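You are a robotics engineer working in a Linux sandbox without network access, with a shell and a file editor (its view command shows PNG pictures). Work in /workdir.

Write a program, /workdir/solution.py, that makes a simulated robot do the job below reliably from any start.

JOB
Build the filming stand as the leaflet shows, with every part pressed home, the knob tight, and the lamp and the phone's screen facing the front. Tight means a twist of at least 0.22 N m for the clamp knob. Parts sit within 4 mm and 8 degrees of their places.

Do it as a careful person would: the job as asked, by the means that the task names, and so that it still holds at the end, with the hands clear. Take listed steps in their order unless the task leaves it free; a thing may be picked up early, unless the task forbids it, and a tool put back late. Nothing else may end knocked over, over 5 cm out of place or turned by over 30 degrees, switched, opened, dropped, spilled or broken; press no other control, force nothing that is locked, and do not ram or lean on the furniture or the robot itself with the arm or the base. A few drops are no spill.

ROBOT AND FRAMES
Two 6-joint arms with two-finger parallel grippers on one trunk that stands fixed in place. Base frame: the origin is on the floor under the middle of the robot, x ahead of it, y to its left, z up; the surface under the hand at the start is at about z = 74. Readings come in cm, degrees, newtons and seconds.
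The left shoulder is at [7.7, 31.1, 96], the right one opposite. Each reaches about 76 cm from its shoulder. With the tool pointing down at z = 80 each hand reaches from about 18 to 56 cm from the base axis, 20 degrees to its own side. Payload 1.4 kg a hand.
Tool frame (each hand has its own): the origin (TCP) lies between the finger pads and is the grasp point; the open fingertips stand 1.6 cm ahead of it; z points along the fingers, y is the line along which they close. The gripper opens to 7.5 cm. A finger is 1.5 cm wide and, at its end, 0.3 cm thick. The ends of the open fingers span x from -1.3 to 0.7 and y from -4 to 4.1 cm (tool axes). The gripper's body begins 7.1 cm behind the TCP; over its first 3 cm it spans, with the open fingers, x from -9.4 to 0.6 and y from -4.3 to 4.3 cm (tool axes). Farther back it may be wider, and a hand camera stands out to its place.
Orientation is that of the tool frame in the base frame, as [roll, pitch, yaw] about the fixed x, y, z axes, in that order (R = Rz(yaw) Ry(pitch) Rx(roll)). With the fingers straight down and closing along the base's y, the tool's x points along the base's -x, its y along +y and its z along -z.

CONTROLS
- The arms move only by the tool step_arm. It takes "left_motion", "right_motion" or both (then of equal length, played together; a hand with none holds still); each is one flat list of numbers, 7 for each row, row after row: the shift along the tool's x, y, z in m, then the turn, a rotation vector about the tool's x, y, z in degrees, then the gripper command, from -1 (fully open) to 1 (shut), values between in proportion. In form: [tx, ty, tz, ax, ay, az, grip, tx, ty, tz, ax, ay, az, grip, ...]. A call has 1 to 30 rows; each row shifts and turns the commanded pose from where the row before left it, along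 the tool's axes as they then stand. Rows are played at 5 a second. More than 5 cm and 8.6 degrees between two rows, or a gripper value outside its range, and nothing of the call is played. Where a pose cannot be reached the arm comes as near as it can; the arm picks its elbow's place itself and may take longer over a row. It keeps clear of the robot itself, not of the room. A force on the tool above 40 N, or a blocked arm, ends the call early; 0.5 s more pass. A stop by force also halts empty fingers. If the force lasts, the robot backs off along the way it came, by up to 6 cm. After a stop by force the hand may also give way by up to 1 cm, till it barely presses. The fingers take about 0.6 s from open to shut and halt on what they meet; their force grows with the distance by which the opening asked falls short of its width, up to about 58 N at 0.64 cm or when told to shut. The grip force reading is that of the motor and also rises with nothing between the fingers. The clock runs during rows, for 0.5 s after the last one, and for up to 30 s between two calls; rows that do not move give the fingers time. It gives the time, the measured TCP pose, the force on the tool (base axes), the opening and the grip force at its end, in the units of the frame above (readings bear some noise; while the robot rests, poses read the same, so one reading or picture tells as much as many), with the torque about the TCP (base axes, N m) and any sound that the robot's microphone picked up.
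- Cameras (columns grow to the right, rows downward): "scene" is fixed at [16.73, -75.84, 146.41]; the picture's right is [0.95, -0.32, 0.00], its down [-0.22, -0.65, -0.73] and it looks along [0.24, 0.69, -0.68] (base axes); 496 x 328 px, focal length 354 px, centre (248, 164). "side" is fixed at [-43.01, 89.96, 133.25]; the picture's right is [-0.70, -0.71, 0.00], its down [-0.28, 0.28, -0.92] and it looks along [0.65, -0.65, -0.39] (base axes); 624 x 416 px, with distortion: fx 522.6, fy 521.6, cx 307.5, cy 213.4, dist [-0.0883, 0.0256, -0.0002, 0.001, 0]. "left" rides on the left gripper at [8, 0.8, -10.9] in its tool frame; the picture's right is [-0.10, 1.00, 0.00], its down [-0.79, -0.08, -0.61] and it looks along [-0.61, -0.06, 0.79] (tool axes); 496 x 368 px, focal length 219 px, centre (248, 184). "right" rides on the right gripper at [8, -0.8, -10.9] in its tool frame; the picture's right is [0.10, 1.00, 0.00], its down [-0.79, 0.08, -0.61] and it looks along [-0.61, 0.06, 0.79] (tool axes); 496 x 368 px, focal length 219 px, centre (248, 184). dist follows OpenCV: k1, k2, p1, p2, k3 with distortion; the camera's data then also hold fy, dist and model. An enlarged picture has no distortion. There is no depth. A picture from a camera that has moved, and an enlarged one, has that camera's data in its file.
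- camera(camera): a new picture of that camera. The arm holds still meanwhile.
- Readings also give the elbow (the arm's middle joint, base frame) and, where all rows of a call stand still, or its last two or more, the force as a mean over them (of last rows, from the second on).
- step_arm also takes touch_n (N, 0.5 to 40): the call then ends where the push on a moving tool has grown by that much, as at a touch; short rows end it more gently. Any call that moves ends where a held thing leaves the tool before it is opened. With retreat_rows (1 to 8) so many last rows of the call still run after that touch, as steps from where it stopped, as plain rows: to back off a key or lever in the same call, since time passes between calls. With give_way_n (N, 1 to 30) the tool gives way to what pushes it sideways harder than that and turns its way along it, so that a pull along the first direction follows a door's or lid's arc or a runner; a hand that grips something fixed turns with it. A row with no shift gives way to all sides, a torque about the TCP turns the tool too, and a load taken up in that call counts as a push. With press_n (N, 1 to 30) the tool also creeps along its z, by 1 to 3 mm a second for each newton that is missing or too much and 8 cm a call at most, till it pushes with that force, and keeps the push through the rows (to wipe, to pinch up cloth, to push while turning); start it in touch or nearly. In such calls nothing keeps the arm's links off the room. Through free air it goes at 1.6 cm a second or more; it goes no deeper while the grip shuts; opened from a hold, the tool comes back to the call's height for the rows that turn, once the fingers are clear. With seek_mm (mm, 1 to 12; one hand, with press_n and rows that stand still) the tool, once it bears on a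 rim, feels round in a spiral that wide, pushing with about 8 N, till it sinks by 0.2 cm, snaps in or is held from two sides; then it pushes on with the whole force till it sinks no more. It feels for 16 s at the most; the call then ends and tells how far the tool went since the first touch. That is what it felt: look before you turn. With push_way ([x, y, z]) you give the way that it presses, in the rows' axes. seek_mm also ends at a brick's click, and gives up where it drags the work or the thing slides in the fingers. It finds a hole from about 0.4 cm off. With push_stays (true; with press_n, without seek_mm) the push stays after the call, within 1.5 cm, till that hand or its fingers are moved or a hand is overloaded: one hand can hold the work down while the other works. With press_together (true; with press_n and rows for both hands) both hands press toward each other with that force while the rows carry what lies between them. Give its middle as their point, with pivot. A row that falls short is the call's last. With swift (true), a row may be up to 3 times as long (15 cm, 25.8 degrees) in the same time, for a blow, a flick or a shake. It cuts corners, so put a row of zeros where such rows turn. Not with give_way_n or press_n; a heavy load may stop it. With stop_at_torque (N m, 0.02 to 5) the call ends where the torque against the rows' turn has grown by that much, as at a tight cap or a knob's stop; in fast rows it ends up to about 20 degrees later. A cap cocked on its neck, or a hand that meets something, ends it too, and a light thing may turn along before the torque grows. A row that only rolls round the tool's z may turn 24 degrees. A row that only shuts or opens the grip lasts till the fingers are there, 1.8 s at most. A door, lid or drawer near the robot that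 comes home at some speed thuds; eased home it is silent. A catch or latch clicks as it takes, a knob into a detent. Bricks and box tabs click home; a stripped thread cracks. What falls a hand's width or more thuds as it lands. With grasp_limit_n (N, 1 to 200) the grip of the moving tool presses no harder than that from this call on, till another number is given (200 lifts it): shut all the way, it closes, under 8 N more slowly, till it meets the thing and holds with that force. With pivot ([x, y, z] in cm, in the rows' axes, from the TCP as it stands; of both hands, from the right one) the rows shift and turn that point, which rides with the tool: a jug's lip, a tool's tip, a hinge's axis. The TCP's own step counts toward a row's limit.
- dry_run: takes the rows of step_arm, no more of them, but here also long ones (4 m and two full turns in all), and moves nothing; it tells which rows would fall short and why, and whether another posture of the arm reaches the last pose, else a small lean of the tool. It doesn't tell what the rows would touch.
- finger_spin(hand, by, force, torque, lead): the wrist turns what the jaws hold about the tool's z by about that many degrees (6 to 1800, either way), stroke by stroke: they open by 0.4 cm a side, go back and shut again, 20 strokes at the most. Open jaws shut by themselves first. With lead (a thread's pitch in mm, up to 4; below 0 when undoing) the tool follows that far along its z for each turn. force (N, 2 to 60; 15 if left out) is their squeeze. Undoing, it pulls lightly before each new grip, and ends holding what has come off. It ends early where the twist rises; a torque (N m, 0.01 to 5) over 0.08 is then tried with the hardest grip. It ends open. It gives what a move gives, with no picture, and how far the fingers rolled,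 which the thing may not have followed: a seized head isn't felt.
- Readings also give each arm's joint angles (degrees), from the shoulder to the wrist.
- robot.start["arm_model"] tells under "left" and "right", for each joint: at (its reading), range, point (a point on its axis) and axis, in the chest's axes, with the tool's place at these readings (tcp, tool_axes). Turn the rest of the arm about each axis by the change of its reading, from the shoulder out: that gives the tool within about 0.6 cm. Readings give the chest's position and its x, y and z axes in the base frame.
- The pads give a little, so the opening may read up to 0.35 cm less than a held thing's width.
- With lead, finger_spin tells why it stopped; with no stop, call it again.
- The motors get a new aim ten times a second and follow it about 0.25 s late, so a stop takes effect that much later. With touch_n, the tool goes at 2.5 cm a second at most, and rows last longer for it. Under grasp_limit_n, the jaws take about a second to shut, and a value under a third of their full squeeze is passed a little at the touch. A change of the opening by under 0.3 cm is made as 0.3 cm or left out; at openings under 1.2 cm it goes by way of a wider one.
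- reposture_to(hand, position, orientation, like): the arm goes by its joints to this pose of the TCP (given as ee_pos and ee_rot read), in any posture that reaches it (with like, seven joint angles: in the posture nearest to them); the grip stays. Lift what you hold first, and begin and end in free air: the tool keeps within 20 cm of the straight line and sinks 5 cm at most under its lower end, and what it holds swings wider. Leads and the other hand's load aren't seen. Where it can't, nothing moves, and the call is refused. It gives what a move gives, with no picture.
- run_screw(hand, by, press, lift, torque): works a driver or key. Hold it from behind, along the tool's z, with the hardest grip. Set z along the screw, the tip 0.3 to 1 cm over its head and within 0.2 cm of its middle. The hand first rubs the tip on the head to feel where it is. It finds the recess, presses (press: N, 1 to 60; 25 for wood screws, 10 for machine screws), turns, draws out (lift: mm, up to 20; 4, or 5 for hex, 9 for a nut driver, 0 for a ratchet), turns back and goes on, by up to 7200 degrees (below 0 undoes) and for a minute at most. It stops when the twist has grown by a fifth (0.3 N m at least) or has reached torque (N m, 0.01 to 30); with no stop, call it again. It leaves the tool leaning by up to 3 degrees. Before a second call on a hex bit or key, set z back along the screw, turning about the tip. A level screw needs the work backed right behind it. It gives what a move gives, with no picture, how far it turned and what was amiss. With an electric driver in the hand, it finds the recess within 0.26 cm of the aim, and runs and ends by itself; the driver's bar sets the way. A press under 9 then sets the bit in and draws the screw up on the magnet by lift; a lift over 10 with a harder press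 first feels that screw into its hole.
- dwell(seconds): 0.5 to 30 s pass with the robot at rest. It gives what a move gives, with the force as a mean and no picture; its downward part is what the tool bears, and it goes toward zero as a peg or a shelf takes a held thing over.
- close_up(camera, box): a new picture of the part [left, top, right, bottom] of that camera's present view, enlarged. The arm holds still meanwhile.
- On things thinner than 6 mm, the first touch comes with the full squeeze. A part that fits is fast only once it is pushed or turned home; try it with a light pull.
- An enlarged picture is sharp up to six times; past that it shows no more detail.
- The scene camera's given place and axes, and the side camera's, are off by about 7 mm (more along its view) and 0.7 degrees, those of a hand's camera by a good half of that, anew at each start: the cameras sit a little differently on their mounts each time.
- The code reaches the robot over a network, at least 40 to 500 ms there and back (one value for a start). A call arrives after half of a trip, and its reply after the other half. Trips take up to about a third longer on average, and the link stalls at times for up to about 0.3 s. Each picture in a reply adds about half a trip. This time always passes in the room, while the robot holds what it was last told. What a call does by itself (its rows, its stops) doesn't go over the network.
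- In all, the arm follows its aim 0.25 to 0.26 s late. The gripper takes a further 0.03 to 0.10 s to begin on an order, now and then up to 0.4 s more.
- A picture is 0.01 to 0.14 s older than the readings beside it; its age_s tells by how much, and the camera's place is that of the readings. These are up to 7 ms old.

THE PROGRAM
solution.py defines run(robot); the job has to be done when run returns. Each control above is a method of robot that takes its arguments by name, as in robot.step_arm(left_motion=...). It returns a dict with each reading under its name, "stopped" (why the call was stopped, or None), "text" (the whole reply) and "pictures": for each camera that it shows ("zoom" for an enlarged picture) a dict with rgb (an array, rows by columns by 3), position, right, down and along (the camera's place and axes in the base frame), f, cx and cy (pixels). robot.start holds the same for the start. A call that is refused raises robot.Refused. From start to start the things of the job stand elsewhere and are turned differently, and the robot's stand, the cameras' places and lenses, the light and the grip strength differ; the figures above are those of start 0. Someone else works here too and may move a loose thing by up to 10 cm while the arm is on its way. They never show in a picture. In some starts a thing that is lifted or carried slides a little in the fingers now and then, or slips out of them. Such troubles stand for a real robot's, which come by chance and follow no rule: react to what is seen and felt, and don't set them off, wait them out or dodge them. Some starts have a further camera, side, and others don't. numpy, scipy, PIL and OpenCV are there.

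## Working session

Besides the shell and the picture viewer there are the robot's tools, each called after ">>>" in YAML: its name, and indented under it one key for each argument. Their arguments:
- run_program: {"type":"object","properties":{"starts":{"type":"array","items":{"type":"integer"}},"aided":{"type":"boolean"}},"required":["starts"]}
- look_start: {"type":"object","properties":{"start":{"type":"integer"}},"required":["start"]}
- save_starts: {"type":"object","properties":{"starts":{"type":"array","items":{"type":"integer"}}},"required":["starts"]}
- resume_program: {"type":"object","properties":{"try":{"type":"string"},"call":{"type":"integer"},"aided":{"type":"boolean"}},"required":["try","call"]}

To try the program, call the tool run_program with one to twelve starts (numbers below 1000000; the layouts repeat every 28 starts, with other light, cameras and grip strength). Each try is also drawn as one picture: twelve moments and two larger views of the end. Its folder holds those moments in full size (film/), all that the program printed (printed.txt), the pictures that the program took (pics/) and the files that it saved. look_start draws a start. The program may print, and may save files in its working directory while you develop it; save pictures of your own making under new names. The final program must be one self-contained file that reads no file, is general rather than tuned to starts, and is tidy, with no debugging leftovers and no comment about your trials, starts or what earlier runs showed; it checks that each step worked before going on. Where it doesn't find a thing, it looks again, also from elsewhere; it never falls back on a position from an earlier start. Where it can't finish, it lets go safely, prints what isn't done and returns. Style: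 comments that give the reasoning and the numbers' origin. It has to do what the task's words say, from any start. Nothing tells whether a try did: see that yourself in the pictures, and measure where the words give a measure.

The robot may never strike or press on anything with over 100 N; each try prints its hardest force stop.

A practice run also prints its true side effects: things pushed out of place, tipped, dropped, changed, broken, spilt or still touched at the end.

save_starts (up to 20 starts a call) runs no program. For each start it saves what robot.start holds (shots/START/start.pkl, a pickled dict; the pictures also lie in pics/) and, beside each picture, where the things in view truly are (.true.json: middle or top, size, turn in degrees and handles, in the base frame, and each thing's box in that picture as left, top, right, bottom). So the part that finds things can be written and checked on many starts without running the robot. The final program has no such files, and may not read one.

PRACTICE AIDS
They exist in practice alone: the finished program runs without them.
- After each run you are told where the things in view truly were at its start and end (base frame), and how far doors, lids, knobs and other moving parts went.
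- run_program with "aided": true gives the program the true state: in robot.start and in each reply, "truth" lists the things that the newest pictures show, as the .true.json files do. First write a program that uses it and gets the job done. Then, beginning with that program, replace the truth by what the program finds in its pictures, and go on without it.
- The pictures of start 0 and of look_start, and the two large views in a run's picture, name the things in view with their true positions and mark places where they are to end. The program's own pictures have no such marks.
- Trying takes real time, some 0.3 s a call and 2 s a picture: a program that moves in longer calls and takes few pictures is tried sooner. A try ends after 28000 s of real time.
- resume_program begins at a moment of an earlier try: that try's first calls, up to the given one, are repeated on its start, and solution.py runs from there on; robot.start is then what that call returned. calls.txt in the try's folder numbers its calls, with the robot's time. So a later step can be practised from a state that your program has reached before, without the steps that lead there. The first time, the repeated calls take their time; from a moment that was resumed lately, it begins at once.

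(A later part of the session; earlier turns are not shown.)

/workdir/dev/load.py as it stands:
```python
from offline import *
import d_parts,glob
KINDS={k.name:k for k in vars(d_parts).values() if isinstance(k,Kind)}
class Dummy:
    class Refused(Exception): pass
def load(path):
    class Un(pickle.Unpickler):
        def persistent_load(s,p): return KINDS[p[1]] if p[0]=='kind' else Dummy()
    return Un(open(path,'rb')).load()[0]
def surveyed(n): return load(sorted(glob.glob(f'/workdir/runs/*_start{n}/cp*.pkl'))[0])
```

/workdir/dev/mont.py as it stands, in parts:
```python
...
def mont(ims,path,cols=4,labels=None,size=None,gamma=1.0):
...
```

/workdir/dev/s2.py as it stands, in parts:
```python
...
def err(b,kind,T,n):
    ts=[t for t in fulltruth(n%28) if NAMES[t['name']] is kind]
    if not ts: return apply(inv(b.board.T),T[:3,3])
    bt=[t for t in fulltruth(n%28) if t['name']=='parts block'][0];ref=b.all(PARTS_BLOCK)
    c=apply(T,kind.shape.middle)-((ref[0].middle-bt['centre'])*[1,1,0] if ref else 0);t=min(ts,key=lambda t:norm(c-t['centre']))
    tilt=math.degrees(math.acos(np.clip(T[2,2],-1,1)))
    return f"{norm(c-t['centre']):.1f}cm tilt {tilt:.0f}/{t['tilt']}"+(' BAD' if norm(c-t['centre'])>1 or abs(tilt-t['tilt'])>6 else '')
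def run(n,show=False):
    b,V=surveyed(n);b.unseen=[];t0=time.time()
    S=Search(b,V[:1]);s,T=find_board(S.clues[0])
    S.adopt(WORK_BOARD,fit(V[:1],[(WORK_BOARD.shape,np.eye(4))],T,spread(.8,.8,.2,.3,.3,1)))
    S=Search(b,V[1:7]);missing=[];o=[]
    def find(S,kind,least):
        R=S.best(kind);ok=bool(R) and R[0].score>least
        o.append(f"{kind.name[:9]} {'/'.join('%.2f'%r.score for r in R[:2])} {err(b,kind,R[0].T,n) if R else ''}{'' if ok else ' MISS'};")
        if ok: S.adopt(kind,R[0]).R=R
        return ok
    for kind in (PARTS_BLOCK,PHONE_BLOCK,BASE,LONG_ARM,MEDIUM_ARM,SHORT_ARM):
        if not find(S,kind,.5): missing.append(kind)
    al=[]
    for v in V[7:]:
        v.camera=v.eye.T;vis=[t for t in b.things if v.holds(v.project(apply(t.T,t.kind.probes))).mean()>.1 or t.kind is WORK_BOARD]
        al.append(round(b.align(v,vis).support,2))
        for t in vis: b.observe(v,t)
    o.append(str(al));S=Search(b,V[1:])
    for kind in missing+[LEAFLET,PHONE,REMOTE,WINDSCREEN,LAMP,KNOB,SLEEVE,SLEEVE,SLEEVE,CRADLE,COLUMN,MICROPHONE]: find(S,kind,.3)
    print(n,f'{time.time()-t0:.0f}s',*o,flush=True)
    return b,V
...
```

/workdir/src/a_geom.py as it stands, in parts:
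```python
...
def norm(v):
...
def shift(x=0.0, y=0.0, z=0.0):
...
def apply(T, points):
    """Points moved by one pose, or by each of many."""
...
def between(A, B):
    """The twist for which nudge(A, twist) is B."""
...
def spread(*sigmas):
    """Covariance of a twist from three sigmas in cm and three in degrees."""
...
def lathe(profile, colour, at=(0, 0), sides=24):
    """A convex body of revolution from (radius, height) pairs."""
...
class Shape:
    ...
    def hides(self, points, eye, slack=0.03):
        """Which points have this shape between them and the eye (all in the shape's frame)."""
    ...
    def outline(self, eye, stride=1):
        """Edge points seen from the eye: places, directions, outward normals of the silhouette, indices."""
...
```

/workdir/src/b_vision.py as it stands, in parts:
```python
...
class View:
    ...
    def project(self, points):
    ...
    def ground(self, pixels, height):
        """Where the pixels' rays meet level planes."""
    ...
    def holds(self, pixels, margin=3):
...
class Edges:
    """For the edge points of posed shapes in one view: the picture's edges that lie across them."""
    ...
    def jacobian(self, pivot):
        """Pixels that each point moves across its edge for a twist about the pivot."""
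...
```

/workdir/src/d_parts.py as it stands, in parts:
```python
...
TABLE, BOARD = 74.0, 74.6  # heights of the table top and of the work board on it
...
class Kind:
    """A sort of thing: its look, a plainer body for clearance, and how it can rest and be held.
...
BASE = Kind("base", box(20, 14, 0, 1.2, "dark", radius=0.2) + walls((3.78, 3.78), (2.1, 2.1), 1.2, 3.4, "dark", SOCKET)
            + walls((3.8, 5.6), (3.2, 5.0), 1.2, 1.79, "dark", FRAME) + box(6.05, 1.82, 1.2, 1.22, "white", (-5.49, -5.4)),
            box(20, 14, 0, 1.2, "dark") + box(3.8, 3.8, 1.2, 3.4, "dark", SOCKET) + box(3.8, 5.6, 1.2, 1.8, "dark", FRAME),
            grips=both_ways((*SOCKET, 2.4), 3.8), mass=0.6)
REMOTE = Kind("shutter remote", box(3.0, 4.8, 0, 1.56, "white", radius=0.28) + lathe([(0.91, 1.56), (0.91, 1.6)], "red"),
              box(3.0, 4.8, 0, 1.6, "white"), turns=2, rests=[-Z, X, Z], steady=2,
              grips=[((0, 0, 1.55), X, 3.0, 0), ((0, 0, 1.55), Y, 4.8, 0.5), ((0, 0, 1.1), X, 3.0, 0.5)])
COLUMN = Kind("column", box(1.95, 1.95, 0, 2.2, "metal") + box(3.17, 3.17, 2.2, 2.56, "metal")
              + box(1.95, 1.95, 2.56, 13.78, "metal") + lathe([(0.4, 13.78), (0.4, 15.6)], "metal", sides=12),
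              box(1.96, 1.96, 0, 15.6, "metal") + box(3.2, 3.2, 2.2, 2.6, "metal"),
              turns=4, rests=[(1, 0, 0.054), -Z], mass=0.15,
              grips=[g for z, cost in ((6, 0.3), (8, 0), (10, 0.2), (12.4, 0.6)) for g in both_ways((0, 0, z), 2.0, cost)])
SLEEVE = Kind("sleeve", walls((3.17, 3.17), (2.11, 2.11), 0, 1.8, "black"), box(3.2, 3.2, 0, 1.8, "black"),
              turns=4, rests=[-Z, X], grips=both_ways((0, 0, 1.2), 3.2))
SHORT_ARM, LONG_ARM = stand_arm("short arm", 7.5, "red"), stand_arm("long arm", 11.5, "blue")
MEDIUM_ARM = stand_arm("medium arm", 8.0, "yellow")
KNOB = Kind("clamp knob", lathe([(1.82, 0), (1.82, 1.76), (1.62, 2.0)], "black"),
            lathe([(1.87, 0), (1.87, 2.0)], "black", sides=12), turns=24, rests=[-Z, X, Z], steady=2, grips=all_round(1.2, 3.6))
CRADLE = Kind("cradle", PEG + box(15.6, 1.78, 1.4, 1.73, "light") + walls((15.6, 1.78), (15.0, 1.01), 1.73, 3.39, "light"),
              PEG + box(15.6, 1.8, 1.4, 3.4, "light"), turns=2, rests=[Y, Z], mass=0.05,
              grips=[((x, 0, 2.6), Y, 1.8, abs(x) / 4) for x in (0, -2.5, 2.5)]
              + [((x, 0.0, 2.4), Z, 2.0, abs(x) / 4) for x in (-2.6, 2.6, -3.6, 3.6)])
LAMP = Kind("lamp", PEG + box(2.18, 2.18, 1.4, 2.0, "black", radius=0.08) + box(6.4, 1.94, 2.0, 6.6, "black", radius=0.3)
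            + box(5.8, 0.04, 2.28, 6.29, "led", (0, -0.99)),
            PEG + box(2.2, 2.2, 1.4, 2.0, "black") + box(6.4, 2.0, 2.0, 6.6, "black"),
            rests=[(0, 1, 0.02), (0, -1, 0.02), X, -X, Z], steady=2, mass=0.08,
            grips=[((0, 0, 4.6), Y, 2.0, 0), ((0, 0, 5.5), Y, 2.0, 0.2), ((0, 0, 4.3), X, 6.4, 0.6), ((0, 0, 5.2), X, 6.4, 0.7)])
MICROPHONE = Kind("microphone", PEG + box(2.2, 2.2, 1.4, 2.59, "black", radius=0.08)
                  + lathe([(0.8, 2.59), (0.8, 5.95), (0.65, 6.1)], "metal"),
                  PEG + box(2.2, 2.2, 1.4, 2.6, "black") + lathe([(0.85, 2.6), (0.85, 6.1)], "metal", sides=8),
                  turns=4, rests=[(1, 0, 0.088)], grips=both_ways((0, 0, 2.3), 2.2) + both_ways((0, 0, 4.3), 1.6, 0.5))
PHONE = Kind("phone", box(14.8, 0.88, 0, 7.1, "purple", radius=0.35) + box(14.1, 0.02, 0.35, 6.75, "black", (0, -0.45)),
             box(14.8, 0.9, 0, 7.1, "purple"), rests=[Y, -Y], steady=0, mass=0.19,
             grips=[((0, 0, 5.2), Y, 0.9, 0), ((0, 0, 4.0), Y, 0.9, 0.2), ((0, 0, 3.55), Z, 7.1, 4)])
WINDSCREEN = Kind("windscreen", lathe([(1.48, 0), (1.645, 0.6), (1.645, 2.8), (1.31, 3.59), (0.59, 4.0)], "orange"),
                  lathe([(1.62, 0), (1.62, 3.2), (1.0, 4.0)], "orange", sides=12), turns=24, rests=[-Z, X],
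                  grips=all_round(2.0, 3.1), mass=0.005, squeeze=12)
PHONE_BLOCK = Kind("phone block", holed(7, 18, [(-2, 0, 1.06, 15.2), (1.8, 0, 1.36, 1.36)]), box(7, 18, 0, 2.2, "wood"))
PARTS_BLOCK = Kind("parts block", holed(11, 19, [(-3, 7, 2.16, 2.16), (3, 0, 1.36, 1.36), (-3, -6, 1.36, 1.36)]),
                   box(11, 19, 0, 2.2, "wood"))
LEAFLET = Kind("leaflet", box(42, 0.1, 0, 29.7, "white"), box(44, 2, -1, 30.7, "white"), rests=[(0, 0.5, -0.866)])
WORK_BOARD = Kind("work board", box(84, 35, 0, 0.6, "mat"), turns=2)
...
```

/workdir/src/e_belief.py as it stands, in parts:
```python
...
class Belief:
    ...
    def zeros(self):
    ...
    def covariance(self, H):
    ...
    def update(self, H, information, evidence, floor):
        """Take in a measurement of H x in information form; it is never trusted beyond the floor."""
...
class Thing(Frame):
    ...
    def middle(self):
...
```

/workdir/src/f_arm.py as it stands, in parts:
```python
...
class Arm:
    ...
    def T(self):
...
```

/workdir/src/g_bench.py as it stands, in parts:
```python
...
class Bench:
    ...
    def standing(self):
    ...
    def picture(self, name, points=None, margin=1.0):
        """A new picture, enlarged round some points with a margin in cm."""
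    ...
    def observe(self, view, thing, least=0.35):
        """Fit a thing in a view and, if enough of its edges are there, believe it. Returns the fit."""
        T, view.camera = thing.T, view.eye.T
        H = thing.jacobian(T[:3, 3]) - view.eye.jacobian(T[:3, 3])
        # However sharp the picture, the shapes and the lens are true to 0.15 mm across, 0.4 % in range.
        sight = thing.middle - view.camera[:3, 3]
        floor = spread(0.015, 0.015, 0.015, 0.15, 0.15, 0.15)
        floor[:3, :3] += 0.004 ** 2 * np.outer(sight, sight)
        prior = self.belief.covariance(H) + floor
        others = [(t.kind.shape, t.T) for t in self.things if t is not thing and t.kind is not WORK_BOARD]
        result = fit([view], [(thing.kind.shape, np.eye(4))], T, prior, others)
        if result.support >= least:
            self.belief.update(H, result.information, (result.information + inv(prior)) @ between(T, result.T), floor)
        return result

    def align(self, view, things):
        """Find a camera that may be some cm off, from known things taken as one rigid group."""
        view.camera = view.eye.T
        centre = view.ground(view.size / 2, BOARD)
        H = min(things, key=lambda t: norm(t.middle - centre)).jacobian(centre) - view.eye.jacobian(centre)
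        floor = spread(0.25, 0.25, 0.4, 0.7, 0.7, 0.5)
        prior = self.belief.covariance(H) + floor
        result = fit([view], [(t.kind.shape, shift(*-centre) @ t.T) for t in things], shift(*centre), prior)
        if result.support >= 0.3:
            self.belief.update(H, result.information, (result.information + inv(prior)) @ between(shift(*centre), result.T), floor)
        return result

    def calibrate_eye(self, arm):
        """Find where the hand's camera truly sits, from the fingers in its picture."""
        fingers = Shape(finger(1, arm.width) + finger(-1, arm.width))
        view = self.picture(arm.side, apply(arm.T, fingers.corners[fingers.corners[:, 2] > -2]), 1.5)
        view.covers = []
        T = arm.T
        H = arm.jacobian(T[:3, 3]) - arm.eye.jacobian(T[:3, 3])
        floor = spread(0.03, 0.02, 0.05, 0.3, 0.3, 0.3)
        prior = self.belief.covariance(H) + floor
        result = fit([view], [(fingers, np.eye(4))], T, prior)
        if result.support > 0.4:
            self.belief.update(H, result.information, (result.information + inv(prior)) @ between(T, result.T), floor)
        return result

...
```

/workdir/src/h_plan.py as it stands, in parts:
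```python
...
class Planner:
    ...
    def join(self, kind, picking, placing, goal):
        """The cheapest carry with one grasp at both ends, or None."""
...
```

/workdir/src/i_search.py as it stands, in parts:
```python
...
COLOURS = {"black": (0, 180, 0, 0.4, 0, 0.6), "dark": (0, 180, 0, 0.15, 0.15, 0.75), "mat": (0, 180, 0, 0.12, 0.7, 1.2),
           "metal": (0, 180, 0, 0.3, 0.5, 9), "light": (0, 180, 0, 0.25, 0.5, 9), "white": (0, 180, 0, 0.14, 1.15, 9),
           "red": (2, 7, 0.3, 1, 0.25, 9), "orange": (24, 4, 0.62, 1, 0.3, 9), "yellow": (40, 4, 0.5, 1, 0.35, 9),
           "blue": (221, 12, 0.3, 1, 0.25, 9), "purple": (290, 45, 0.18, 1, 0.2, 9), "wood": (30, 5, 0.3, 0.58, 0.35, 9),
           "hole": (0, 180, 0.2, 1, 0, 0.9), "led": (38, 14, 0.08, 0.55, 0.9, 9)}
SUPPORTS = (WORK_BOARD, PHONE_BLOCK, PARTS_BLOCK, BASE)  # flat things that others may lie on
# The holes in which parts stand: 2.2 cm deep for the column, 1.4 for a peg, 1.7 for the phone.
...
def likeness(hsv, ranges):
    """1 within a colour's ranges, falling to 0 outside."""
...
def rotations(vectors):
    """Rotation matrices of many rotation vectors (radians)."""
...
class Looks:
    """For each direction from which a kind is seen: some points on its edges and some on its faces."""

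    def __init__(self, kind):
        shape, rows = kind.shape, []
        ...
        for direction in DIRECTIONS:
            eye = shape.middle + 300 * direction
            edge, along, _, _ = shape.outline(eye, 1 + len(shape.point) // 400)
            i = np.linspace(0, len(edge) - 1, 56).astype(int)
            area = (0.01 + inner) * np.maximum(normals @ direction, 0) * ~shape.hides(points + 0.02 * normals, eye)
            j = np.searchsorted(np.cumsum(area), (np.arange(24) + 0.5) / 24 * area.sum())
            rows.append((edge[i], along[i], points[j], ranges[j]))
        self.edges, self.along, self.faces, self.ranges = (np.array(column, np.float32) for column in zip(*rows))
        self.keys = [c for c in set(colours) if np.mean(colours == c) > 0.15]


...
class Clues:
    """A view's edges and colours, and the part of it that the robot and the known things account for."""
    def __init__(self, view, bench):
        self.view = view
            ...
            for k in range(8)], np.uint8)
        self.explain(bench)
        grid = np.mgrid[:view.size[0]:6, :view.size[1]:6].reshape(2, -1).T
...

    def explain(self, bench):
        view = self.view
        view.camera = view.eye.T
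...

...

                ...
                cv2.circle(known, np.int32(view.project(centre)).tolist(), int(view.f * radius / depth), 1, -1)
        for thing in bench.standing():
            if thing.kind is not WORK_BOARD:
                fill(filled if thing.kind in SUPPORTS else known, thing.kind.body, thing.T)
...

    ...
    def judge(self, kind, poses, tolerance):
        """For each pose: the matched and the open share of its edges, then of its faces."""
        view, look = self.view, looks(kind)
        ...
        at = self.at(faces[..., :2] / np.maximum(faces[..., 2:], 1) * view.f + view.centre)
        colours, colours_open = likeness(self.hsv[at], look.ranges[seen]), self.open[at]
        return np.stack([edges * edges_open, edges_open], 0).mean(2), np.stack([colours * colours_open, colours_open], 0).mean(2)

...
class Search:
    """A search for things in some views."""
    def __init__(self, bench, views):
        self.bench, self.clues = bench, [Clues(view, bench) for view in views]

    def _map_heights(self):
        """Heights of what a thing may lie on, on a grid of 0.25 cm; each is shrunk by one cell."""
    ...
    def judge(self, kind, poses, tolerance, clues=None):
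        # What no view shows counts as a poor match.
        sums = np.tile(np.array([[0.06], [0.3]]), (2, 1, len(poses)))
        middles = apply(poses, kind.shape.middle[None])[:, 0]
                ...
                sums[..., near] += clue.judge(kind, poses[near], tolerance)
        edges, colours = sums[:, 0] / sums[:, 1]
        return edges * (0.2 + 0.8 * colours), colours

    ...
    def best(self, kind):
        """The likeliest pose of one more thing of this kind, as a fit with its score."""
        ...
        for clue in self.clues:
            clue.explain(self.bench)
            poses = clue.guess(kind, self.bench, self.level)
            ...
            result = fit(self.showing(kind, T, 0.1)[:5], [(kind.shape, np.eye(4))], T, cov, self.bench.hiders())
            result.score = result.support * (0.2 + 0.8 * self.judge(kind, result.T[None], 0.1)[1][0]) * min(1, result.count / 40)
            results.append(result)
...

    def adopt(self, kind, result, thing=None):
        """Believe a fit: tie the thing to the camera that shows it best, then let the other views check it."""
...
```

```bash
cd /workdir; ./py - <<'E'
s=open('src/i_search.py').read()
s=s.replace('''[Clues(view, bench) for view in views]
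''','''[Clues(view, bench) for view in views]
        self._map_heights()
''')
open('src/i_search.py','w').write(s)
E
cat > s2 <<'E'
#!/bin/bash
cd /workdir; ./py dev/s2.py 28 29 30 31 32 33 > /tmp/o1 2>&1 & ./py dev/s2.py 34 35 36 37 38 39 > /tmp/o2 2>&1; wait; cat /tmp/o1 /tmp/o2 | sed 's/ 0.[0-9]cm tilt [012]\/0//g; s/ 0\.\([0-9][0-9]\)/ \1/g; s/\/0\./\//g'
E
chmod +x s2; ./s2
```

```text
28 13s parts blo 58/56 7.8cm tilt 1/0 BAD; phone blo 59/38 23.8cm tilt 1/0 BAD; base 28/14 12.0cm tilt 2/0 BAD MISS; long arm 70/48 5.6cm tilt 2/0 BAD; medium ar   MISS; short arm 71/61 5.5cm tilt 1/0 BAD; [0.27, 15, 14, 44, 44, 35, 19, 25] base 38/27 38.1cm tilt 0/0 BAD; medium ar 46/45 5.3cm tilt 174/0 BAD; leaflet 31/19 [-11.85  25.17   1.1 ]; phone 60/59 38.5cm tilt 70/0 BAD; shutter r 43/43 42.9cm tilt 87/0 BAD; windscree 29/26 8.6cm tilt 88/89 BAD MISS; lamp 69/68 20.5cm tilt 94/91 BAD; clamp kno 29/26 29.9cm tilt 81/0 BAD MISS; sleeve 69/56 45.2cm tilt 92/0 BAD; sleeve 54/50 23.4cm tilt 79/0 BAD; sleeve 36/30 29.5cm tilt 82/0 BAD; cradle 42/38 15.9cm tilt 100/0 BAD; column 50/29 5.1cm tilt 95/93 BAD; microphon 53/26 5.2cm tilt 99/95 BAD;
29 12s parts blo 61/44 2.0cm tilt 1/0 BAD; phone blo 62/35; base 65/30; long arm 62/49; medium ar 69/60 0.4cm tilt 3/0; short arm 64/60; [0.46, 54, 56, 59, 64, 64, 75, 0.7] leaflet 26/09 [-11.87  34.77   1.44] MISS; phone 42/31 78.4cm tilt 96/0 BAD; shutter r 45/36; windscree 37/30 0.1cm tilt 75/74; lamp 69/54 0.2cm tilt 97/98; clamp kno 78/73 0.1cm tilt 172/0 BAD; sleeve 65/63; sleeve 64/63; sleeve 74/63 94.6cm tilt 90/0 BAD; cradle 63/59 0.1cm tilt 90/90; column 61/42 0.1cm tilt 93/93; microphon 55/31 0.1cm tilt 95/95;
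30 12s parts blo 59/47 1.5cm tilt 0/0 BAD; phone blo 30/28 9.5cm tilt 1/0 BAD MISS; base 59/28; long arm 70/55; medium ar 58/49 0.7cm tilt 7/0 BAD; short arm 53/47 2.4cm tilt 127/0 BAD; [0.4, 47, 66, 43, 55, 68, 68, 61] phone blo 31/27; leaflet 47/37 [ 6.15 24.5   0.5 ]; phone 48/48 1.7cm tilt 98/0 BAD; shutter r 53/40 0.1cm tilt 13/0 BAD; windscree 38/32 0.4cm tilt 91/91; lamp 54/45 2.0cm tilt 81/99 BAD; clamp kno 70/62 0.2cm tilt 178/0 BAD; sleeve 67/67; sleeve 67/67; sleeve 66/42; cradle 46/40 8.5cm tilt 88/0 BAD; column 26/22 45.1cm tilt 92/93 BAD MISS; microphon 52/25 0.3cm tilt 96/95;
31 12s parts blo 59/39 1.6cm tilt 0/0 BAD; phone blo 34/17 9.5cm tilt 3/0 BAD MISS; base 52/47 17.2cm tilt 1/0 BAD; long arm 66/55; medium ar 17/17 52.1cm tilt 73/0 BAD MISS; short arm 13/10 53.9cm tilt 145/0 BAD MISS; [0.07, 15, 36, 16, 16, 72, 67, 0.6] phone blo 48/30; medium ar 22/20 0.3cm tilt 176/0 BAD MISS; short arm 50/44; leaflet 49/39 [-5.86 25.52  93]; phone 34/28 50.2cm tilt 60/0 BAD; shutter r 60/59 22.8cm tilt 104/0 BAD; windscree 39/33 0.2cm tilt 89/89; lamp 57/57 48.8cm tilt 95/99 BAD; clamp kno 45/43 54.5cm tilt 90/0 BAD; sleeve 63/53; sleeve 52/45; sleeve 46/45 15.5cm tilt 80/0 BAD; cradle 56/56 27.3cm tilt 91/90 BAD; column 29/25 26.9cm tilt 7/93 BAD MISS; microphon 50/37 0.1cm tilt 95/95;
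32 12s parts blo 75/56 1.1cm tilt 0/0 BAD; phone blo 40/27 1.8cm tilt 2/0 BAD MISS; base 64/31; long arm 64/48; medium ar 63/53; short arm 62/54; [0.56, 65, 55, 69, 68, 79, 0.7] phone blo 30/23 2.2cm tilt 2/0 BAD; leaflet 36/10 [ 4.42 36.26  1.59]; phone 47/38 1.0cm tilt 88/0 BAD; shutter r 50/31 0.1cm tilt 3/0; windscree 49/40 0.1cm tilt 90/90; lamp 71/45 0.1cm tilt 91/91; clamp kno 77/73 0.2cm tilt 179/0 BAD; sleeve 73/66; sleeve 67/66; sleeve 66/51; cradle 46/44 18.4cm tilt 128/0 BAD; column 37/18; microphon 56/25 0.3cm tilt 100/95;
33 13s parts blo 59/43 1.5cm tilt 0/0 BAD; phone blo 35/31 8.8cm tilt 1/0 BAD MISS; base 57/32; long arm 69/53; medium ar 58/44; short arm 67/50; [0.29, 16, 16, 15, 54, 64, 65, 52] phone blo 35/19; leaflet 55/47 [36.67 37.42  1.89]; phone 41/38 2.6cm tilt 99/0 BAD; shutter r 48/45 46.1cm tilt 68/0 BAD; windscree 44/34 0.1cm tilt 89/89; lamp 64/48; clamp kno 81/68 0.1cm tilt 180/0 BAD; sleeve 33/32 15.8cm tilt 90/0 BAD; sleeve 46/30 10.0cm tilt 90/0 BAD; sleeve 39/32 58.1cm tilt 92/0 BAD; cradle 46/33 0.1cm tilt 73/73; column 49/40 0.1cm tilt 90/90; microphon 27/25 57.0cm tilt 93/95 BAD MISS;
34 14s parts blo 68/42 4.5cm tilt 1/0 BAD; phone blo 27/25 14.8cm tilt 2/0 BAD MISS; base 62/28; long arm 61/56; medium ar 12/11 24.9cm tilt 165/0 BAD MISS; short arm 65/52; [0.25, 26, 17, 39, 56, 58, 65, 62] phone blo 21/19 MISS; medium ar 46/41 2.7cm tilt 6/0 BAD; leaflet 37/21 [-3.53 27.71  35]; phone 33/31 2.7cm tilt 96/0 BAD; shutter r 47/37 0.2cm tilt 6/0; windscree 52/42 0.3cm tilt 90/89; lamp 60/49 0.2cm tilt 97/97; clamp kno 54/48 24.1cm tilt 90/0 BAD; sleeve 41/41 77.6cm tilt 91/0 BAD; sleeve 38/33 28.0cm tilt 89/0 BAD; sleeve 40/34; cradle 36/35 43.9cm tilt 90/0 BAD; column 37/36 0.9cm tilt 97/93; microphon 26/23 32.7cm tilt 62/95 BAD MISS;
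35 12s parts blo 79/57; phone blo 26/23 MISS; base 66/28; long arm 51/46 2.1cm tilt 103/0 BAD; medium ar 52/45 1.4cm tilt 1/0 BAD; short arm 44/44 0.4cm tilt 175/4 BAD MISS; [0.56, 43, 25, 19, 32, 62, 69, 67] phone blo 30/20 MISS; short arm 33/32 3.3cm tilt 105/4 BAD; leaflet 17/04 [ 9.08 46.77  1.15] MISS; phone 36/25 2.7cm tilt 71/0 BAD; shutter r 40/39 0.1cm tilt 4/0; windscree 43/39 0.0cm tilt 91/89; lamp 77/51 0.2cm tilt 83/82; clamp kno 56/48 0.3cm tilt 179/0 BAD; sleeve 51/48 21.9cm tilt 99/0 BAD; sleeve 54/44 1.6cm tilt 76/0 BAD; sleeve 43/35 1.1cm tilt 94/0 BAD; cradle 54/48 30.3cm tilt 94/90 BAD; column 37/35 27.5cm tilt 99/93 BAD; microphon 55/27 0.1cm tilt 95/95;
36 12s parts blo 56/45; phone blo 29/25 MISS; base 58/29; long arm 63/63; medium ar 54/47; short arm 60/55; [0.32, 55, 58, 65, 52, 59, 63, 61] phone blo 32/27; leaflet 51/10 [-2.63 28.1   69]; phone 43/41; shutter r 45/42 0.1cm tilt 3/0; windscree 41/36 0.2cm tilt 90/89; lamp 64/51; clamp kno 76/70 0.2cm tilt 179/0 BAD; sleeve 62/60; sleeve 59/59 0.2cm tilt 3/0; sleeve 60/24; cradle 63/47; column 61/39 0.2cm tilt 93/93; microphon 50/22 0.2cm tilt 87/85;
37 12s parts blo 54/41 1.4cm tilt 0/0 BAD; phone blo 60/33; base 59/28; long arm 71/56; medium ar 64/54; short arm 61/54; [0.31, 0.6, 58, 66, 65, 68, 64, 0.5] leaflet 56/34 [-9.31 25.76  0.6 ]; phone 48/38; shutter r 52/38; windscree 49/38 0.2cm tilt 89/89; lamp 68/50; clamp kno 79/76 0.2cm tilt 178/0 BAD; sleeve 74/60; sleeve 60/57; sleeve 58/56; cradle 76/65 0.1cm tilt 100/103; column 63/42 0.2cm tilt 96/96; microphon 62/17 0.1cm tilt 95/95;
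38 11s parts blo 55/47; phone blo 59/47; base 64/28; long arm 63/46; medium ar 70/64; short arm 60/54 0.4cm tilt 3/0; [0.38, 53, 67, 56, 67, 58, 66, 58] leaflet 58/42 [-6.64 26.23  55]; phone 45/34; shutter r 50/36 0.0cm tilt 3/0; windscree 44/38 0.1cm tilt 89/89; lamp 61/34; clamp kno 73/67 0.1cm tilt 172/0 BAD; sleeve 62/61; sleeve 62/55; sleeve 55/34; cradle 74/58 0.2cm tilt 104/97 BAD; column 59/43 0.0cm tilt 90/90; microphon 62/25 0.0cm tilt 90/90;
39 13s parts blo 73/57; phone blo 35/22 9.1cm tilt 2/0 BAD MISS; base 61/31 1.0cm tilt 0/0 BAD; long arm 64/48; medium ar 60/52; short arm 62/55; [0.58, 53, 62, 64, 63, 47, 0.7, 0.6] phone blo 34/25; leaflet 56/12 [-1.37 25.4   58]; phone 49/48 47.5cm tilt 72/0 BAD; shutter r 40/39; windscree 47/38 0.4cm tilt 89/89; lamp 65/58 0.1cm tilt 97/98; clamp kno 72/65 0.2cm tilt 180/0 BAD; sleeve 73/70; sleeve 71/67; sleeve 68/44; cradle 62/57 0.1cm tilt 77/72; column 48/36 0.1cm tilt 90/90; microphon 61/36 0.1cm tilt 95/95;
```

```bash
cd /workdir; cat > dev/crop.py <<'E'
from load import *
import s2
def crops(b,V,kind,k=4,r=None,over=True):
    out=[]
    for t in b.all(kind):
        S=[v for v in V[1:] if v.holds(v.project(t.middle[None]),10)[0]]
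        for v in sorted(S,key=lambda v:-v.f/norm(v.eye.T[:3,3]-t.middle))[:k]:
            v.camera=v.eye.T;c=v.project(t.middle[None])[0];R=(r or kind.shape.reach*1.15)*v.f/norm(v.camera[:3,3]-t.middle);s=100/R
            M=np.array([[s,0,100-s*c[0]],[0,s,100-s*c[1]]]);im=cv2.warpAffine((255*(v.rgb/255.)**.7).astype(np.uint8),M,(200,200),flags=cv2.INTER_CUBIC)
            out.append(im.copy())
            if over:
                e=Edges(v,[(kind.shape,t.T)],[],6,2)
                for p in e.pixels: cv2.circle(im,tuple(np.int32(M@[*p,1]).tolist()),0,(0,255,0),-1)
                out.append(im)
    return out
E
./py - <<'E'
from crop import *
import io,contextlib
ims=[]
for n in (36,37,39):
    with contextlib.redirect_stdout(io.StringIO()): b,V=s2.run(n)
    ims+=(crops(b,V,KNOB,3)+[np.zeros((200,200,3),np.uint8)]*6)[:6]+crops(b,V,WINDSCREEN,2)[:4]
mont(ims,'v/a.png',10)
E
```

```text
(no output)
```

View /workdir/v/a.png

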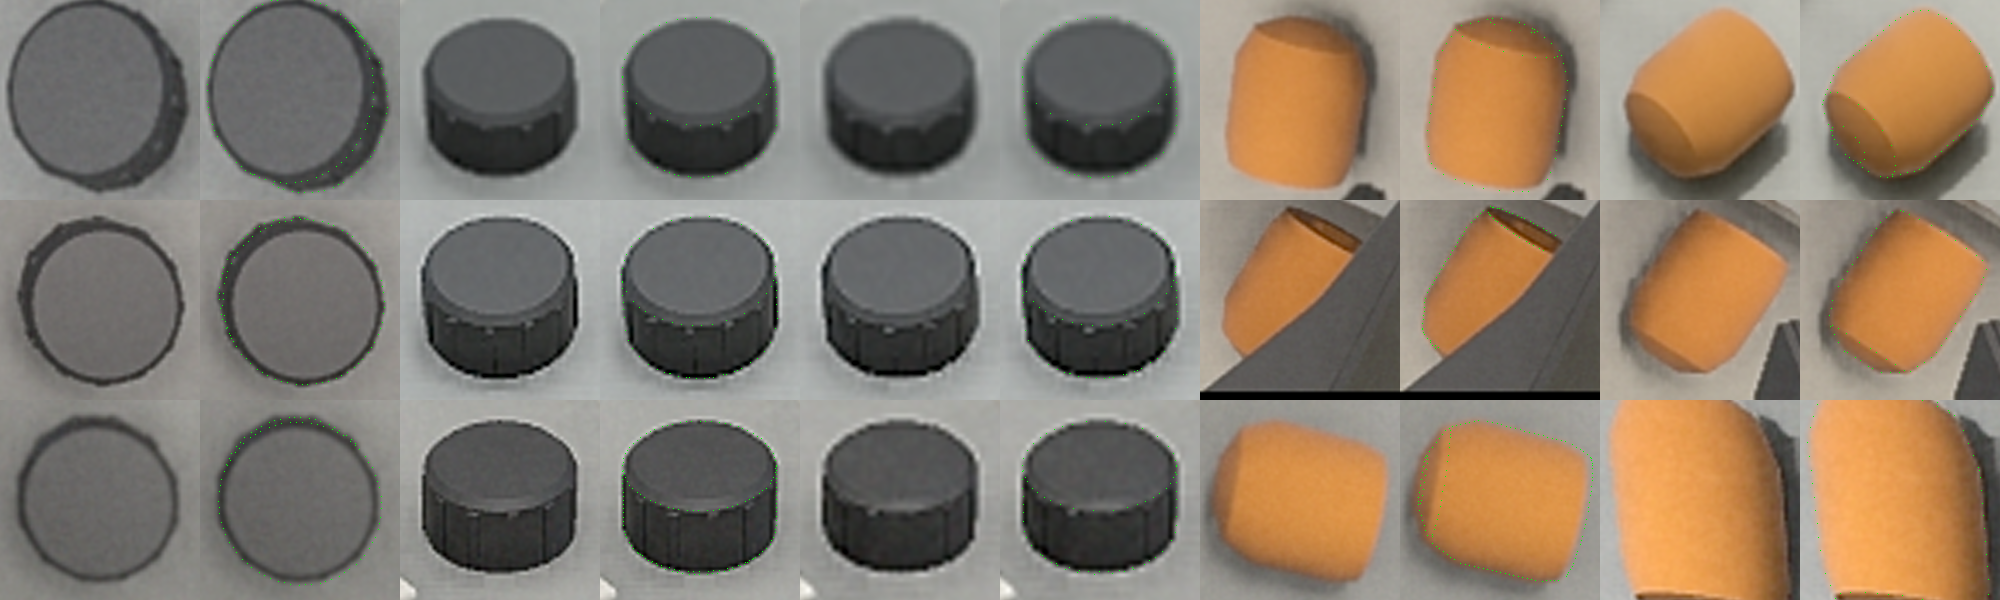

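```bash
cd /workdir; ./py - <<'E'
s=open('src/d_parts.py').read()
s=s.replace('''lathe([(1.82, 0), (1.82, 1.76), (1.62, 2.0)], "black"),''','''lathe([(1.76, 0), (1.82, 0.3), (1.82, 1.6), (1.7, 1.96)], "black")
            + lathe([(0.45, -0.01), (0.45, 0)], "hole", sides=12),''')
s=s.replace('''PARTS_BLOCK = Kind(''','''# The phone hides much of its block, so at first the two are sought as one.
PHONE_IN_BLOCK = Kind("phone in its block", PHONE_BLOCK.shape.solids + box(0.88, 14.8, 2.2, 7.55, "phone", (-2, 0), 0.35))
PARTS_BLOCK = Kind(''')
open('src/d_parts.py','w').write(s)
s=open('src/g_bench.py').read()
a=s.index('    def align(self');b=s.index('    def calibrate_eye')
s=s[:a]+s[b:]
s=s.replace('''            self.belief.update(H, result.information, (result.information + inv(prior)) @ between(T, result.T), floor)
        return result

    def calibrate_eye''','''            self.believe(H, T, prior, result, floor)
        return result

    def believe(self, H, T, prior, result, floor):
        self.belief.update(H, result.information, (result.information + inv(prior)) @ between(T, result.T), floor)

    def calibrate_eye''')
s=s.replace('''            self.belief.update(H, result.information, (result.information + inv(prior)) @ between(T, result.T), floor)
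        return result''','''            self.believe(H, T, prior, result, floor)
        return result''')
open('src/g_bench.py','w').write(s)
s=open('src/i_search.py').read()
s=s.replace('''"led": (38, 14, 0.08, 0.55, 0.9, 9)}''','''"led": (38, 14, 0.08, 0.55, 0.9, 9), "phone": (0, 180, 0, 1, 0, 1.1),
           "bench": (0, 180, 0, 0.3, 0.65, 1.6)}''')
s=s.replace('SUPPORTS = (WORK_BOARD, PHONE_BLOCK, PARTS','SUPPORTS = (WORK_BOARD, PHONE_BLOCK, PHONE_IN_BLOCK, PARTS')
s=s.replace('''some points on its edges and some on its faces."""''','''some points on its edges, on its faces and just outside it."""''')
s=s.replace('''            edge, along, _, _ = shape.outline(eye, 1 + len(shape.point) // 400)
''','''            edge, along, out, _ = shape.outline(eye, 1 + len(shape.point) // 400)
            halo = edge + 0.9 * out
            halo = halo[~shape.hides(halo - 50 * direction, eye) & out.any(1)]
''')
s=s.replace('''            rows.append((edge[i], along[i], points[j], ranges[j]))''','''            rows.append((edge[i], along[i], np.r_[points[j], halo[np.linspace(0, len(halo) - 1, 16).astype(int)]],
                         np.r_[ranges[j], [COLOURS["bench"]] * 16]))''')
s=s.replace('''        self.keys = [c for c in set(colours) if np.mean(colours == c) > 0.15]''','''        self.keys = [c for c in sorted(set(colours)) if np.mean(colours == c) > 0.15 and c != "phone"]''')
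s=s.replace('''        """For each pose: the matched and the open share of its edges, then of its faces."""''','''        """For each pose: the matched and the open share of its edges, of its faces and of its surroundings."""''')
s=s.replace('''        colours, colours_open = likeness(self.hsv[at], look.ranges[seen]), self.open[at]
        return np.stack([edges * edges_open, edges_open], 0).mean(2), np.stack([colours * colours_open, colours_open], 0).mean(2)''','''        colours = likeness(self.hsv[at], look.ranges[seen])
        terms = (edges, edges_open), (colours[:, :24], self.open[at][:, :24]), (colours[:, 24:], self.bare[at][:, 24:])
        return np.array([[(value * counts).mean(1), counts.mean(1)] for value, counts in terms])''')
s=s.replace('''        sums = np.tile(np.array([[0.06], [0.3]]), (2, 1, len(poses)))''','''        sums = np.tile(np.array([[[0.06], [0.3]], [[0.06], [0.3]], [[0.06], [0.1]]]), len(poses))''')
s=s.replace('''        edges, colours = sums[:, 0] / sums[:, 1]
        return edges * (0.2 + 0.8 * colours), colours''','''        edges, colours, halo = sums[:, 0] / sums[:, 1]
        # A pose other than the usual one needs a little more evidence.
        usual = np.abs(poses[:, 2, 2] - kind.rests[0][2, 2]) < 0.5
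        look = (0.2 + 0.8 * colours) * (0.3 + 0.7 * halo) * np.where(usual | (poses[:, 2, 2] > 0.9), 1, 0.9)
        return edges * look, look''')
s=s.replace('''result.support * (0.2 + 0.8 * self.judge(kind, result.T[None], 0.1)[1][0]) * min(1, result.count / 40)''','''result.support * self.judge(kind, result.T[None], 0.1)[1][0] * result.count / (result.count + 10)''')
s=s.replace('''    def explain(self, bench):
        view = self.view''','''    def explain(self, things):
        view = self.view''').replace('for thing in bench.standing():\n            if thing.kind is not WORK','for thing in things:\n            if thing.kind is not WORK')
s=s.replace('self.explain(bench)','self.explain(bench.standing())').replace('clue.explain(self.bench)','clue.explain(self.bench.standing())')
s=s.replace('''    def adopt(self, kind, result, thing=None):''','''    def admit(self, views):
        """Take in the views whose cameras can be placed by the known things; returns the others."""
        def landmarks(view):
            view.camera = view.eye.T
            return [t for t in self.bench.standing() if t.kind is WORK_BOARD
                    or view.holds(view.project(apply(t.T, t.kind.probes)), -30).mean() > 0.15]

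        left = []
        for view in sorted(views, key=lambda view: -sum(t.kind.shape.reach for t in landmarks(view))):
            clue, things = Clues(view, self.bench), landmarks(view)
            if self.place_camera(clue, things):
                self.clues.append(clue)
                for thing in things:
                    self.bench.observe(view, thing, 0.42)
            else:
                left.append(view)
        return left

    def place_camera(self, clue, things):
        """A camera may be some cm and degrees off: seek the motion of all known things that fits its picture."""
        bench, view = self.bench, clue.view
        clue.explain([])
        centre = shift(*view.ground(view.size / 2, BOARD))
        H = min(things, key=lambda t: norm(t.middle - centre[:3, 3])).jacobian(centre[:3, 3]) - view.eye.jacobian(centre[:3, 3])
        floor = spread(0.2, 0.2, 0.3, 0.6, 0.6, 0.4)
        prior = bench.belief.covariance(H) + floor
        doubt, root = math.sqrt(prior[0, 0] + prior[1, 1]), np.linalg.cholesky(prior)
        leaders = np.zeros((1, 6))
        for scale, count, keep in ((1.3, 2000, 12), (0.4, 800, 6), (0.15, 400, 3), (0.07, 200, 1)):
            trials = leaders[np.arange(count) % len(leaders)] + scale * RANDOM.standard_normal((count, 6)) * (np.arange(count) >= keep)[:, None]
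            motions = np.tile(centre, (count, 1, 1))
            motions[:, :3, :3] = rotations(trials @ root[3:].T)
            motions[:, :3, 3] += trials @ root[:3].T
            score = -0.02 * (trials ** 2).sum(1)
            for thing in things:
                terms = clue.judge(thing.kind, motions @ inv(centre) @ thing.T, 0.1 + 0.25 * scale * doubt)
                score += 2 * (terms[0, 0] - 0.3 * terms[0, 1]) + terms[1, 0] - 0.6 * terms[1, 1]
            leaders, start = trials[np.argsort(-score)[:keep]], motions[score.argmax()]
        result = fit([view], [(t.kind.shape, inv(centre) @ t.T) for t in things], centre, prior, start=start, rounds=4, wide=False)
        if result.support > 0.42:
            bench.believe(H, centre, prior, result, floor)
        return result.support > 0.42 or doubt < 0.6

    def collect(self, kinds, least):
        """Seek each of these kinds in turn; returns those that were not found."""
        missing = []
        for kind in kinds:
            results = self.best(PHONE_IN_BLOCK if kind is PHONE_BLOCK else kind)
            if results and results[0].score > least:
                self.adopt(kind, results[0])
            else:
                missing.append(kind)
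        return missing

    def adopt(self, kind, result, thing=None):''')
open('src/i_search.py','w').write(s)
s=open('dev/s2.py').read()
a=s.index("    S=Search(b,V[1:7])");b=s.index("    print(n,f")
s=s[:a]+'''    S=Search(b,V[1:7]);o=[];best=S.best
    def logged(kind):
        R=best(kind);k=PHONE_BLOCK if kind is PHONE_IN_BLOCK else kind
        o.append(f"{kind.name[:7]} {'/'.join('%.2f'%r.score for r in R[:2])} {err(b,k,R[0].T,n) if R else ''};");return R
    S.best=logged
    missing=S.collect((PARTS_BLOCK,PHONE_BLOCK,BASE,LONG_ARM,MEDIUM_ARM,SHORT_ARM),.45);o.append(f'\\n   missing {[k.name for k in missing]}')
    left=S.admit(V[7:]);o.append(f'left {len(left)}')
    missing=S.collect(missing,.4);left=S.admit(left);o.append(f'left {len(left)}')
    missing=S.collect(missing+[LEAFLET,PHONE,REMOTE,WINDSCREEN,LAMP,KNOB,SLEEVE,SLEEVE,SLEEVE,CRADLE,COLUMN,MICROPHONE],.3);o.append(f'MISSING {[k.name for k in missing]}' if missing else '')
'''+s[b:]
s=s.replace('''    return f"{norm(c-t['centre']):.1f}cm tilt {tilt:.0f}/{t['tilt']}"+(' BAD' if norm(c-t['centre'])>1 or abs(tilt-t['tilt'])>6 else '')''','''    return f"{norm(c-t['centre']):.1f}cm tilt {tilt:.0f}/{t['tilt']} BAD" if norm(c-t['centre'])>(1 if ref else 5) or abs(tilt-t['tilt'])>6 else \'\'''')
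open('dev/s2.py','w').write(s)
E
sed -i 's/| sed .*/| sed "s, 0\\.\\([0-9][0-9]\\), \\1,g; s,\/0\\.,\/,g; s, ;,;,g"/' s2; ./s2
```

```text
Traceback (most recent call last):
  File "/workdir/dev/s2.py", line 25, in <module>
    for n in sys.argv[1:]: b,V=run(int(n))
                               ~~~^^^^^^^^
  File "/workdir/dev/s2.py", line 18, in run
    missing=S.collect((PARTS_BLOCK,PHONE_BLOCK,BASE,LONG_ARM,MEDIUM_ARM,SHORT_ARM),.45);o.append(f'\n   missing {[k.name for k in missing]}')
  File "/workdir/src/i_search.py", line 323, in collect
    results = self.best(PHONE_IN_BLOCK if kind is PHONE_BLOCK else kind)
  File "/workdir/dev/s2.py", line 15, in logged
    R=best(kind);k=PHONE_BLOCK if kind is PHONE_IN_BLOCK else kind
  File "/workdir/src/i_search.py", line 253, in best
    poses = clue.guess(kind, self.bench, self.level)
  File "/workdir/src/i_search.py", line 142, in guess
    view, look = self.view, looks(kind)
                            ~~~~~^^^^^^
  File "/workdir/src/i_search.py", line 56, in __init__
    rows.append((edge[i], along[i], np.r_[points[j], halo[np.linspace(0, len(halo) - 1, 16).astype(int)]],
                                                     ~~~~^^^^^^^^^^^^^^^^^^^^^^^^^^^^^^^^^^^^^^^^^^^^^^^
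IndexError: index 0 is out of bounds for axis 0 with size 0
Traceback (most recent call last):
  File "/workdir/dev/s2.py", line 25, in <module>
    for n in sys.argv[1:]: b,V=run(int(n))
                               ~~~^^^^^^^^
  File "/workdir/dev/s2.py", line 18, in run
    missing=S.collect((PARTS_BLOCK,PHONE_BLOCK,BASE,LONG_ARM,MEDIUM_ARM,SHORT_ARM),.45);o.append(f'\n   missing {[k.name for k in missing]}')
  File "/workdir/src/i_search.py", line 323, in collect
    results = self.best(PHONE_IN_BLOCK if kind is PHONE_BLOCK else kind)
  File "/workdir/dev/s2.py", line 15, in logged
    R=best(kind);k=PHONE_BLOCK if kind is PHONE_IN_BLOCK else kind
  File "/workdir/src/i_search.py", line 253, in best
    poses = clue.guess(kind, self.bench, self.level)
  File "/workdir/src/i_search.py", line 142, in guess
    view, look = self.view, looks(kind)
                            ~~~~~^^^^^^
  File "/workdir/src/i_search.py", line 56, in __init__
    rows.append((edge[i], along[i], np.r_[points[j], halo[np.linspace(0, len(halo) - 1, 16).astype(int)]],
                                                     ~~~~^^^^^^^^^^^^^^^^^^^^^^^^^^^^^^^^^^^^^^^^^^^^^^^
IndexError: index 0 is out of bounds for axis 0 with size 0
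```

```bash
cd /workdir; sed -i 's/eye = shape.middle + 300 \* direction/eye = shape.middle + 9000 * direction/' src/i_search.py; ./s2
```

```text
28 12s parts b 51/47 8.1cm tilt 1/0 BAD; phone i 38/16 16.9cm tilt 1/0 BAD; base 42/34 34.9cm tilt 0/0 BAD; long ar 56/36 5.7cm tilt 2/0 BAD; medium  ; short a 61/51 6.1cm tilt 2/0 BAD; 
   missing ['phone block', 'base', 'medium arm'] left 2 phone i 30/30 5.8cm tilt 4/0 BAD; base 27/20 5.3cm tilt 0/0 BAD; medium  36/30 5.8cm tilt 169/0 BAD; left 2 phone i 30/30 5.8cm tilt 4/0 BAD; base 34/21 35.1cm tilt 1/0 BAD; medium  32/30 6.0cm tilt 9/0 BAD; leaflet 22/15 [-13.55  24.25  -0.19]; phone 39/39 37.4cm tilt 67/0 BAD; shutter 25/19 44.4cm tilt 89/0 BAD; windscr 07/06 41.0cm tilt 101/89 BAD; lamp 68/58 7.1cm tilt 93/91 BAD; clamp k 39/33 5.8cm tilt 7/0 BAD; sleeve 52/31 5.9cm tilt 2/0 BAD; sleeve 37/27 6.2cm tilt 8/0 BAD; sleeve 36/25 19.3cm tilt 11/0 BAD; cradle 30/14 23.3cm tilt 121/0 BAD; column 22/17 24.5cm tilt 106/93 BAD; microph 34/18 6.1cm tilt 97/95 BAD; MISSING ['leaflet', 'shutter remote', 'windscreen', 'cradle', 'column']
29 11s parts b 56/41; phone i 65/20; base 63/29; long ar 58/41; medium  68/52; short a 58/49; 
   missing [] left 0 left 0 leaflet 40/17 [-1.75 27.22  24]; phone 38/31 51.5cm tilt 55/0 BAD; shutter 42/30; windscr 30/29; lamp 62/47; clamp k 75/59; sleeve 58/57; sleeve 60/58; sleeve 58/00; cradle 61/56; column 62/49; microph 43/17; MISSING ['windscreen']
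30 13s parts b 37/32; phone i 55/34; base 57/28; long ar 68/48; medium  53/40 1.2cm tilt 8/0 BAD; short a 44/34; 
   missing ['parts block', 'short arm'] left 1 parts b 38/31; short a 49/44; left 0 parts b 38/31; leaflet 26/25 [ 6.73 24.17  1.09]; phone 46/43 0.2cm tilt 7/0 BAD; shutter 39/31; windscr 26/22; lamp 28/22 88.3cm tilt 100/99 BAD; clamp k 55/40; sleeve 64/58; sleeve 58/53; sleeve 54/35; cradle 46/45; column 48/35; microph 45/27; MISSING ['leaflet', 'windscreen', 'lamp']
31 9s parts b 53/34; phone i 18/18 5.6cm tilt 2/0 BAD; base 47/40 17.2cm tilt 0/0 BAD; long ar 64/45; medium  09/08 51.4cm tilt 18/0 BAD; short a 11/08 42.8cm tilt 25/0 BAD; 
   missing ['phone block', 'medium arm', 'short arm'] left 4 phone i 51/23; medium  17/08 3.2cm tilt 85/0 BAD; short a 08/08 28.2cm tilt 81/0 BAD; left 4 medium  09/07 47.7cm tilt 35/0 BAD; short a 09/07 46.9cm tilt 18/0 BAD; leaflet 30/27 [-4.93 26.23  25]; phone 38/37 45.2cm tilt 85/0 BAD; shutter 36/34 0.5cm tilt 159/0 BAD; windscr 29/24; lamp 46/29 50.5cm tilt 94/99 BAD; clamp k 44/41 54.8cm tilt 26/0 BAD; sleeve 58/43; sleeve 28/21 1.8cm tilt 25/0 BAD; sleeve 32/20 1.0cm tilt 15/0 BAD; cradle 62/49; column 53/41; microph 47/32; MISSING ['medium arm', 'short arm', 'windscreen', 'sleeve']
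32 11s parts b 67/48; phone i 32/30 1.5cm tilt 2/0 BAD; base 62/30; long ar 60/42; medium  58/46; short a 56/44; 
   missing ['phone block'] left 0 phone i 30/29; left 0 phone i 30/29; leaflet 46/25 [13.76 22.05  42]; phone 39/39 0.5cm tilt 89/0 BAD; shutter 42/26; windscr 39/30; lamp 67/41; clamp k 72/55; sleeve 65/64; sleeve 65/62; sleeve 62/39; cradle 50/45 34.9cm tilt 118/0 BAD; column 32/32; microph 54/28; 
33 12s parts b 35/24; phone i 61/40; base 56/24; long ar 67/47; medium  57/35; short a 63/45; 
   missing ['parts block'] left 0 parts b 38/29; left 0 parts b 38/29; leaflet 52/48 [-2.72 26.48  52]; phone 32/31 24.4cm tilt 80/0 BAD; shutter 34/26; windscr 32/22; lamp 52/38; clamp k 59/49; sleeve 65/59; sleeve 62/60; sleeve 60/33; cradle 42/36; column 44/31; microph 45/18; 
34 14s parts b 45/37; phone i 46/39 5.7cm tilt 1/0 BAD; base 46/24 6.9cm tilt 2/0 BAD; long ar 58/47 5.2cm tilt 4/0 BAD; medium  21/08 18.1cm tilt 41/0 BAD; short a 63/49 5.4cm tilt 4/0 BAD; 
   missing ['parts block', 'medium arm'] left 4 parts b 15/14 6.8cm tilt 1/0 BAD; medium  13/12 18.8cm tilt 19/0 BAD; left 0 parts b 23/14 5.9cm tilt 4/0 BAD; medium  47/33; leaflet 29/25 [-2.91 27.61  04]; phone 37/28 4.3cm tilt 84/0 BAD; shutter 33/31 30.0cm tilt 171/0 BAD; windscr 21/17; lamp 32/32 46.5cm tilt 84/97 BAD; clamp k 32/30 55.0cm tilt 5/0 BAD; sleeve 44/43; sleeve 52/17; sleeve 28/21 68.7cm tilt 88/0 BAD; cradle 31/29 36.9cm tilt 89/0 BAD; column 30/30 53.8cm tilt 97/93 BAD; microph 29/25; MISSING ['parts block', 'leaflet', 'windscreen', 'sleeve', 'microphone']
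35 11s parts b 76/53; phone i 53/44; base 65/28; long ar 51/45; medium  49/38; short a 31/29 0.9cm tilt 21/4 BAD; 
   missing ['short arm'] left 0 short a 49/40; left 0 leaflet 36/14 [11.11 22.18  1.24]; phone 42/32 45.8cm tilt 8/0 BAD; shutter 48/48 17.9cm tilt 100/0 BAD; windscr 37/28; lamp 72/43; clamp k 76/57; sleeve 60/45; sleeve 46/42 0.4cm tilt 6/0 BAD; sleeve 42/26; cradle 76/53; column 60/39; microph 49/28; 
36 12s parts b 53/43; phone i 40/22; base 50/26; long ar 58/50; medium  47/40; short a 51/46; 
   missing ['phone block'] left 0 phone i 39/23; left 0 phone i 39/26; leaflet 44/23 [-3.37 27.95  61]; phone 41/37; shutter 42/41 0.5cm tilt 161/0 BAD; windscr 33/32; lamp 52/29; clamp k 72/59; sleeve 58/58; sleeve 58/52; sleeve 53/17; cradle 61/45; column 52/35; microph 45/29; 
37 12s parts b 50/39; phone i 69/29; base 58/28; long ar 68/48; medium  62/45; short a 59/45; 
   missing [] left 0 left 0 leaflet 48/37 [-9.49 25.8   56]; phone 46/37; shutter 48/29; windscr 37/31; lamp 52/33; clamp k 73/57; sleeve 69/57; sleeve 57/54; sleeve 58/27; cradle 69/61; column 58/41; microph 59/35; 
38 11s parts b 54/45; phone i 62/33; base 58/26; long ar 61/40; medium  66/55; short a 54/44; 
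   missing [] left 0 left 0 leaflet 50/26 [-6.61 26.21  62]; phone 44/26; shutter 46/30; windscr 37/31; lamp 42/29; clamp k 72/58; sleeve 56/53; sleeve 57/47; sleeve 47/24; cradle 68/54 0.2cm tilt 104/97 BAD; column 56/41; microph 56/55; 
39 11s parts b 55/42; phone i 67/32; base 60/30 1.2cm tilt 0/0 BAD; long ar 58/40; medium  56/45; short a 59/43; 
   missing [] left 0 left 0 leaflet 53/16 [-1.23 25.47  51]; phone 35/34 2.1cm tilt 94/0 BAD; shutter 34/29; windscr 40/33; lamp 59/53; clamp k 65/53; sleeve 67/61; sleeve 64/61; sleeve 62/31; cradle 58/55; column 47/36; microph 58/31; 
```

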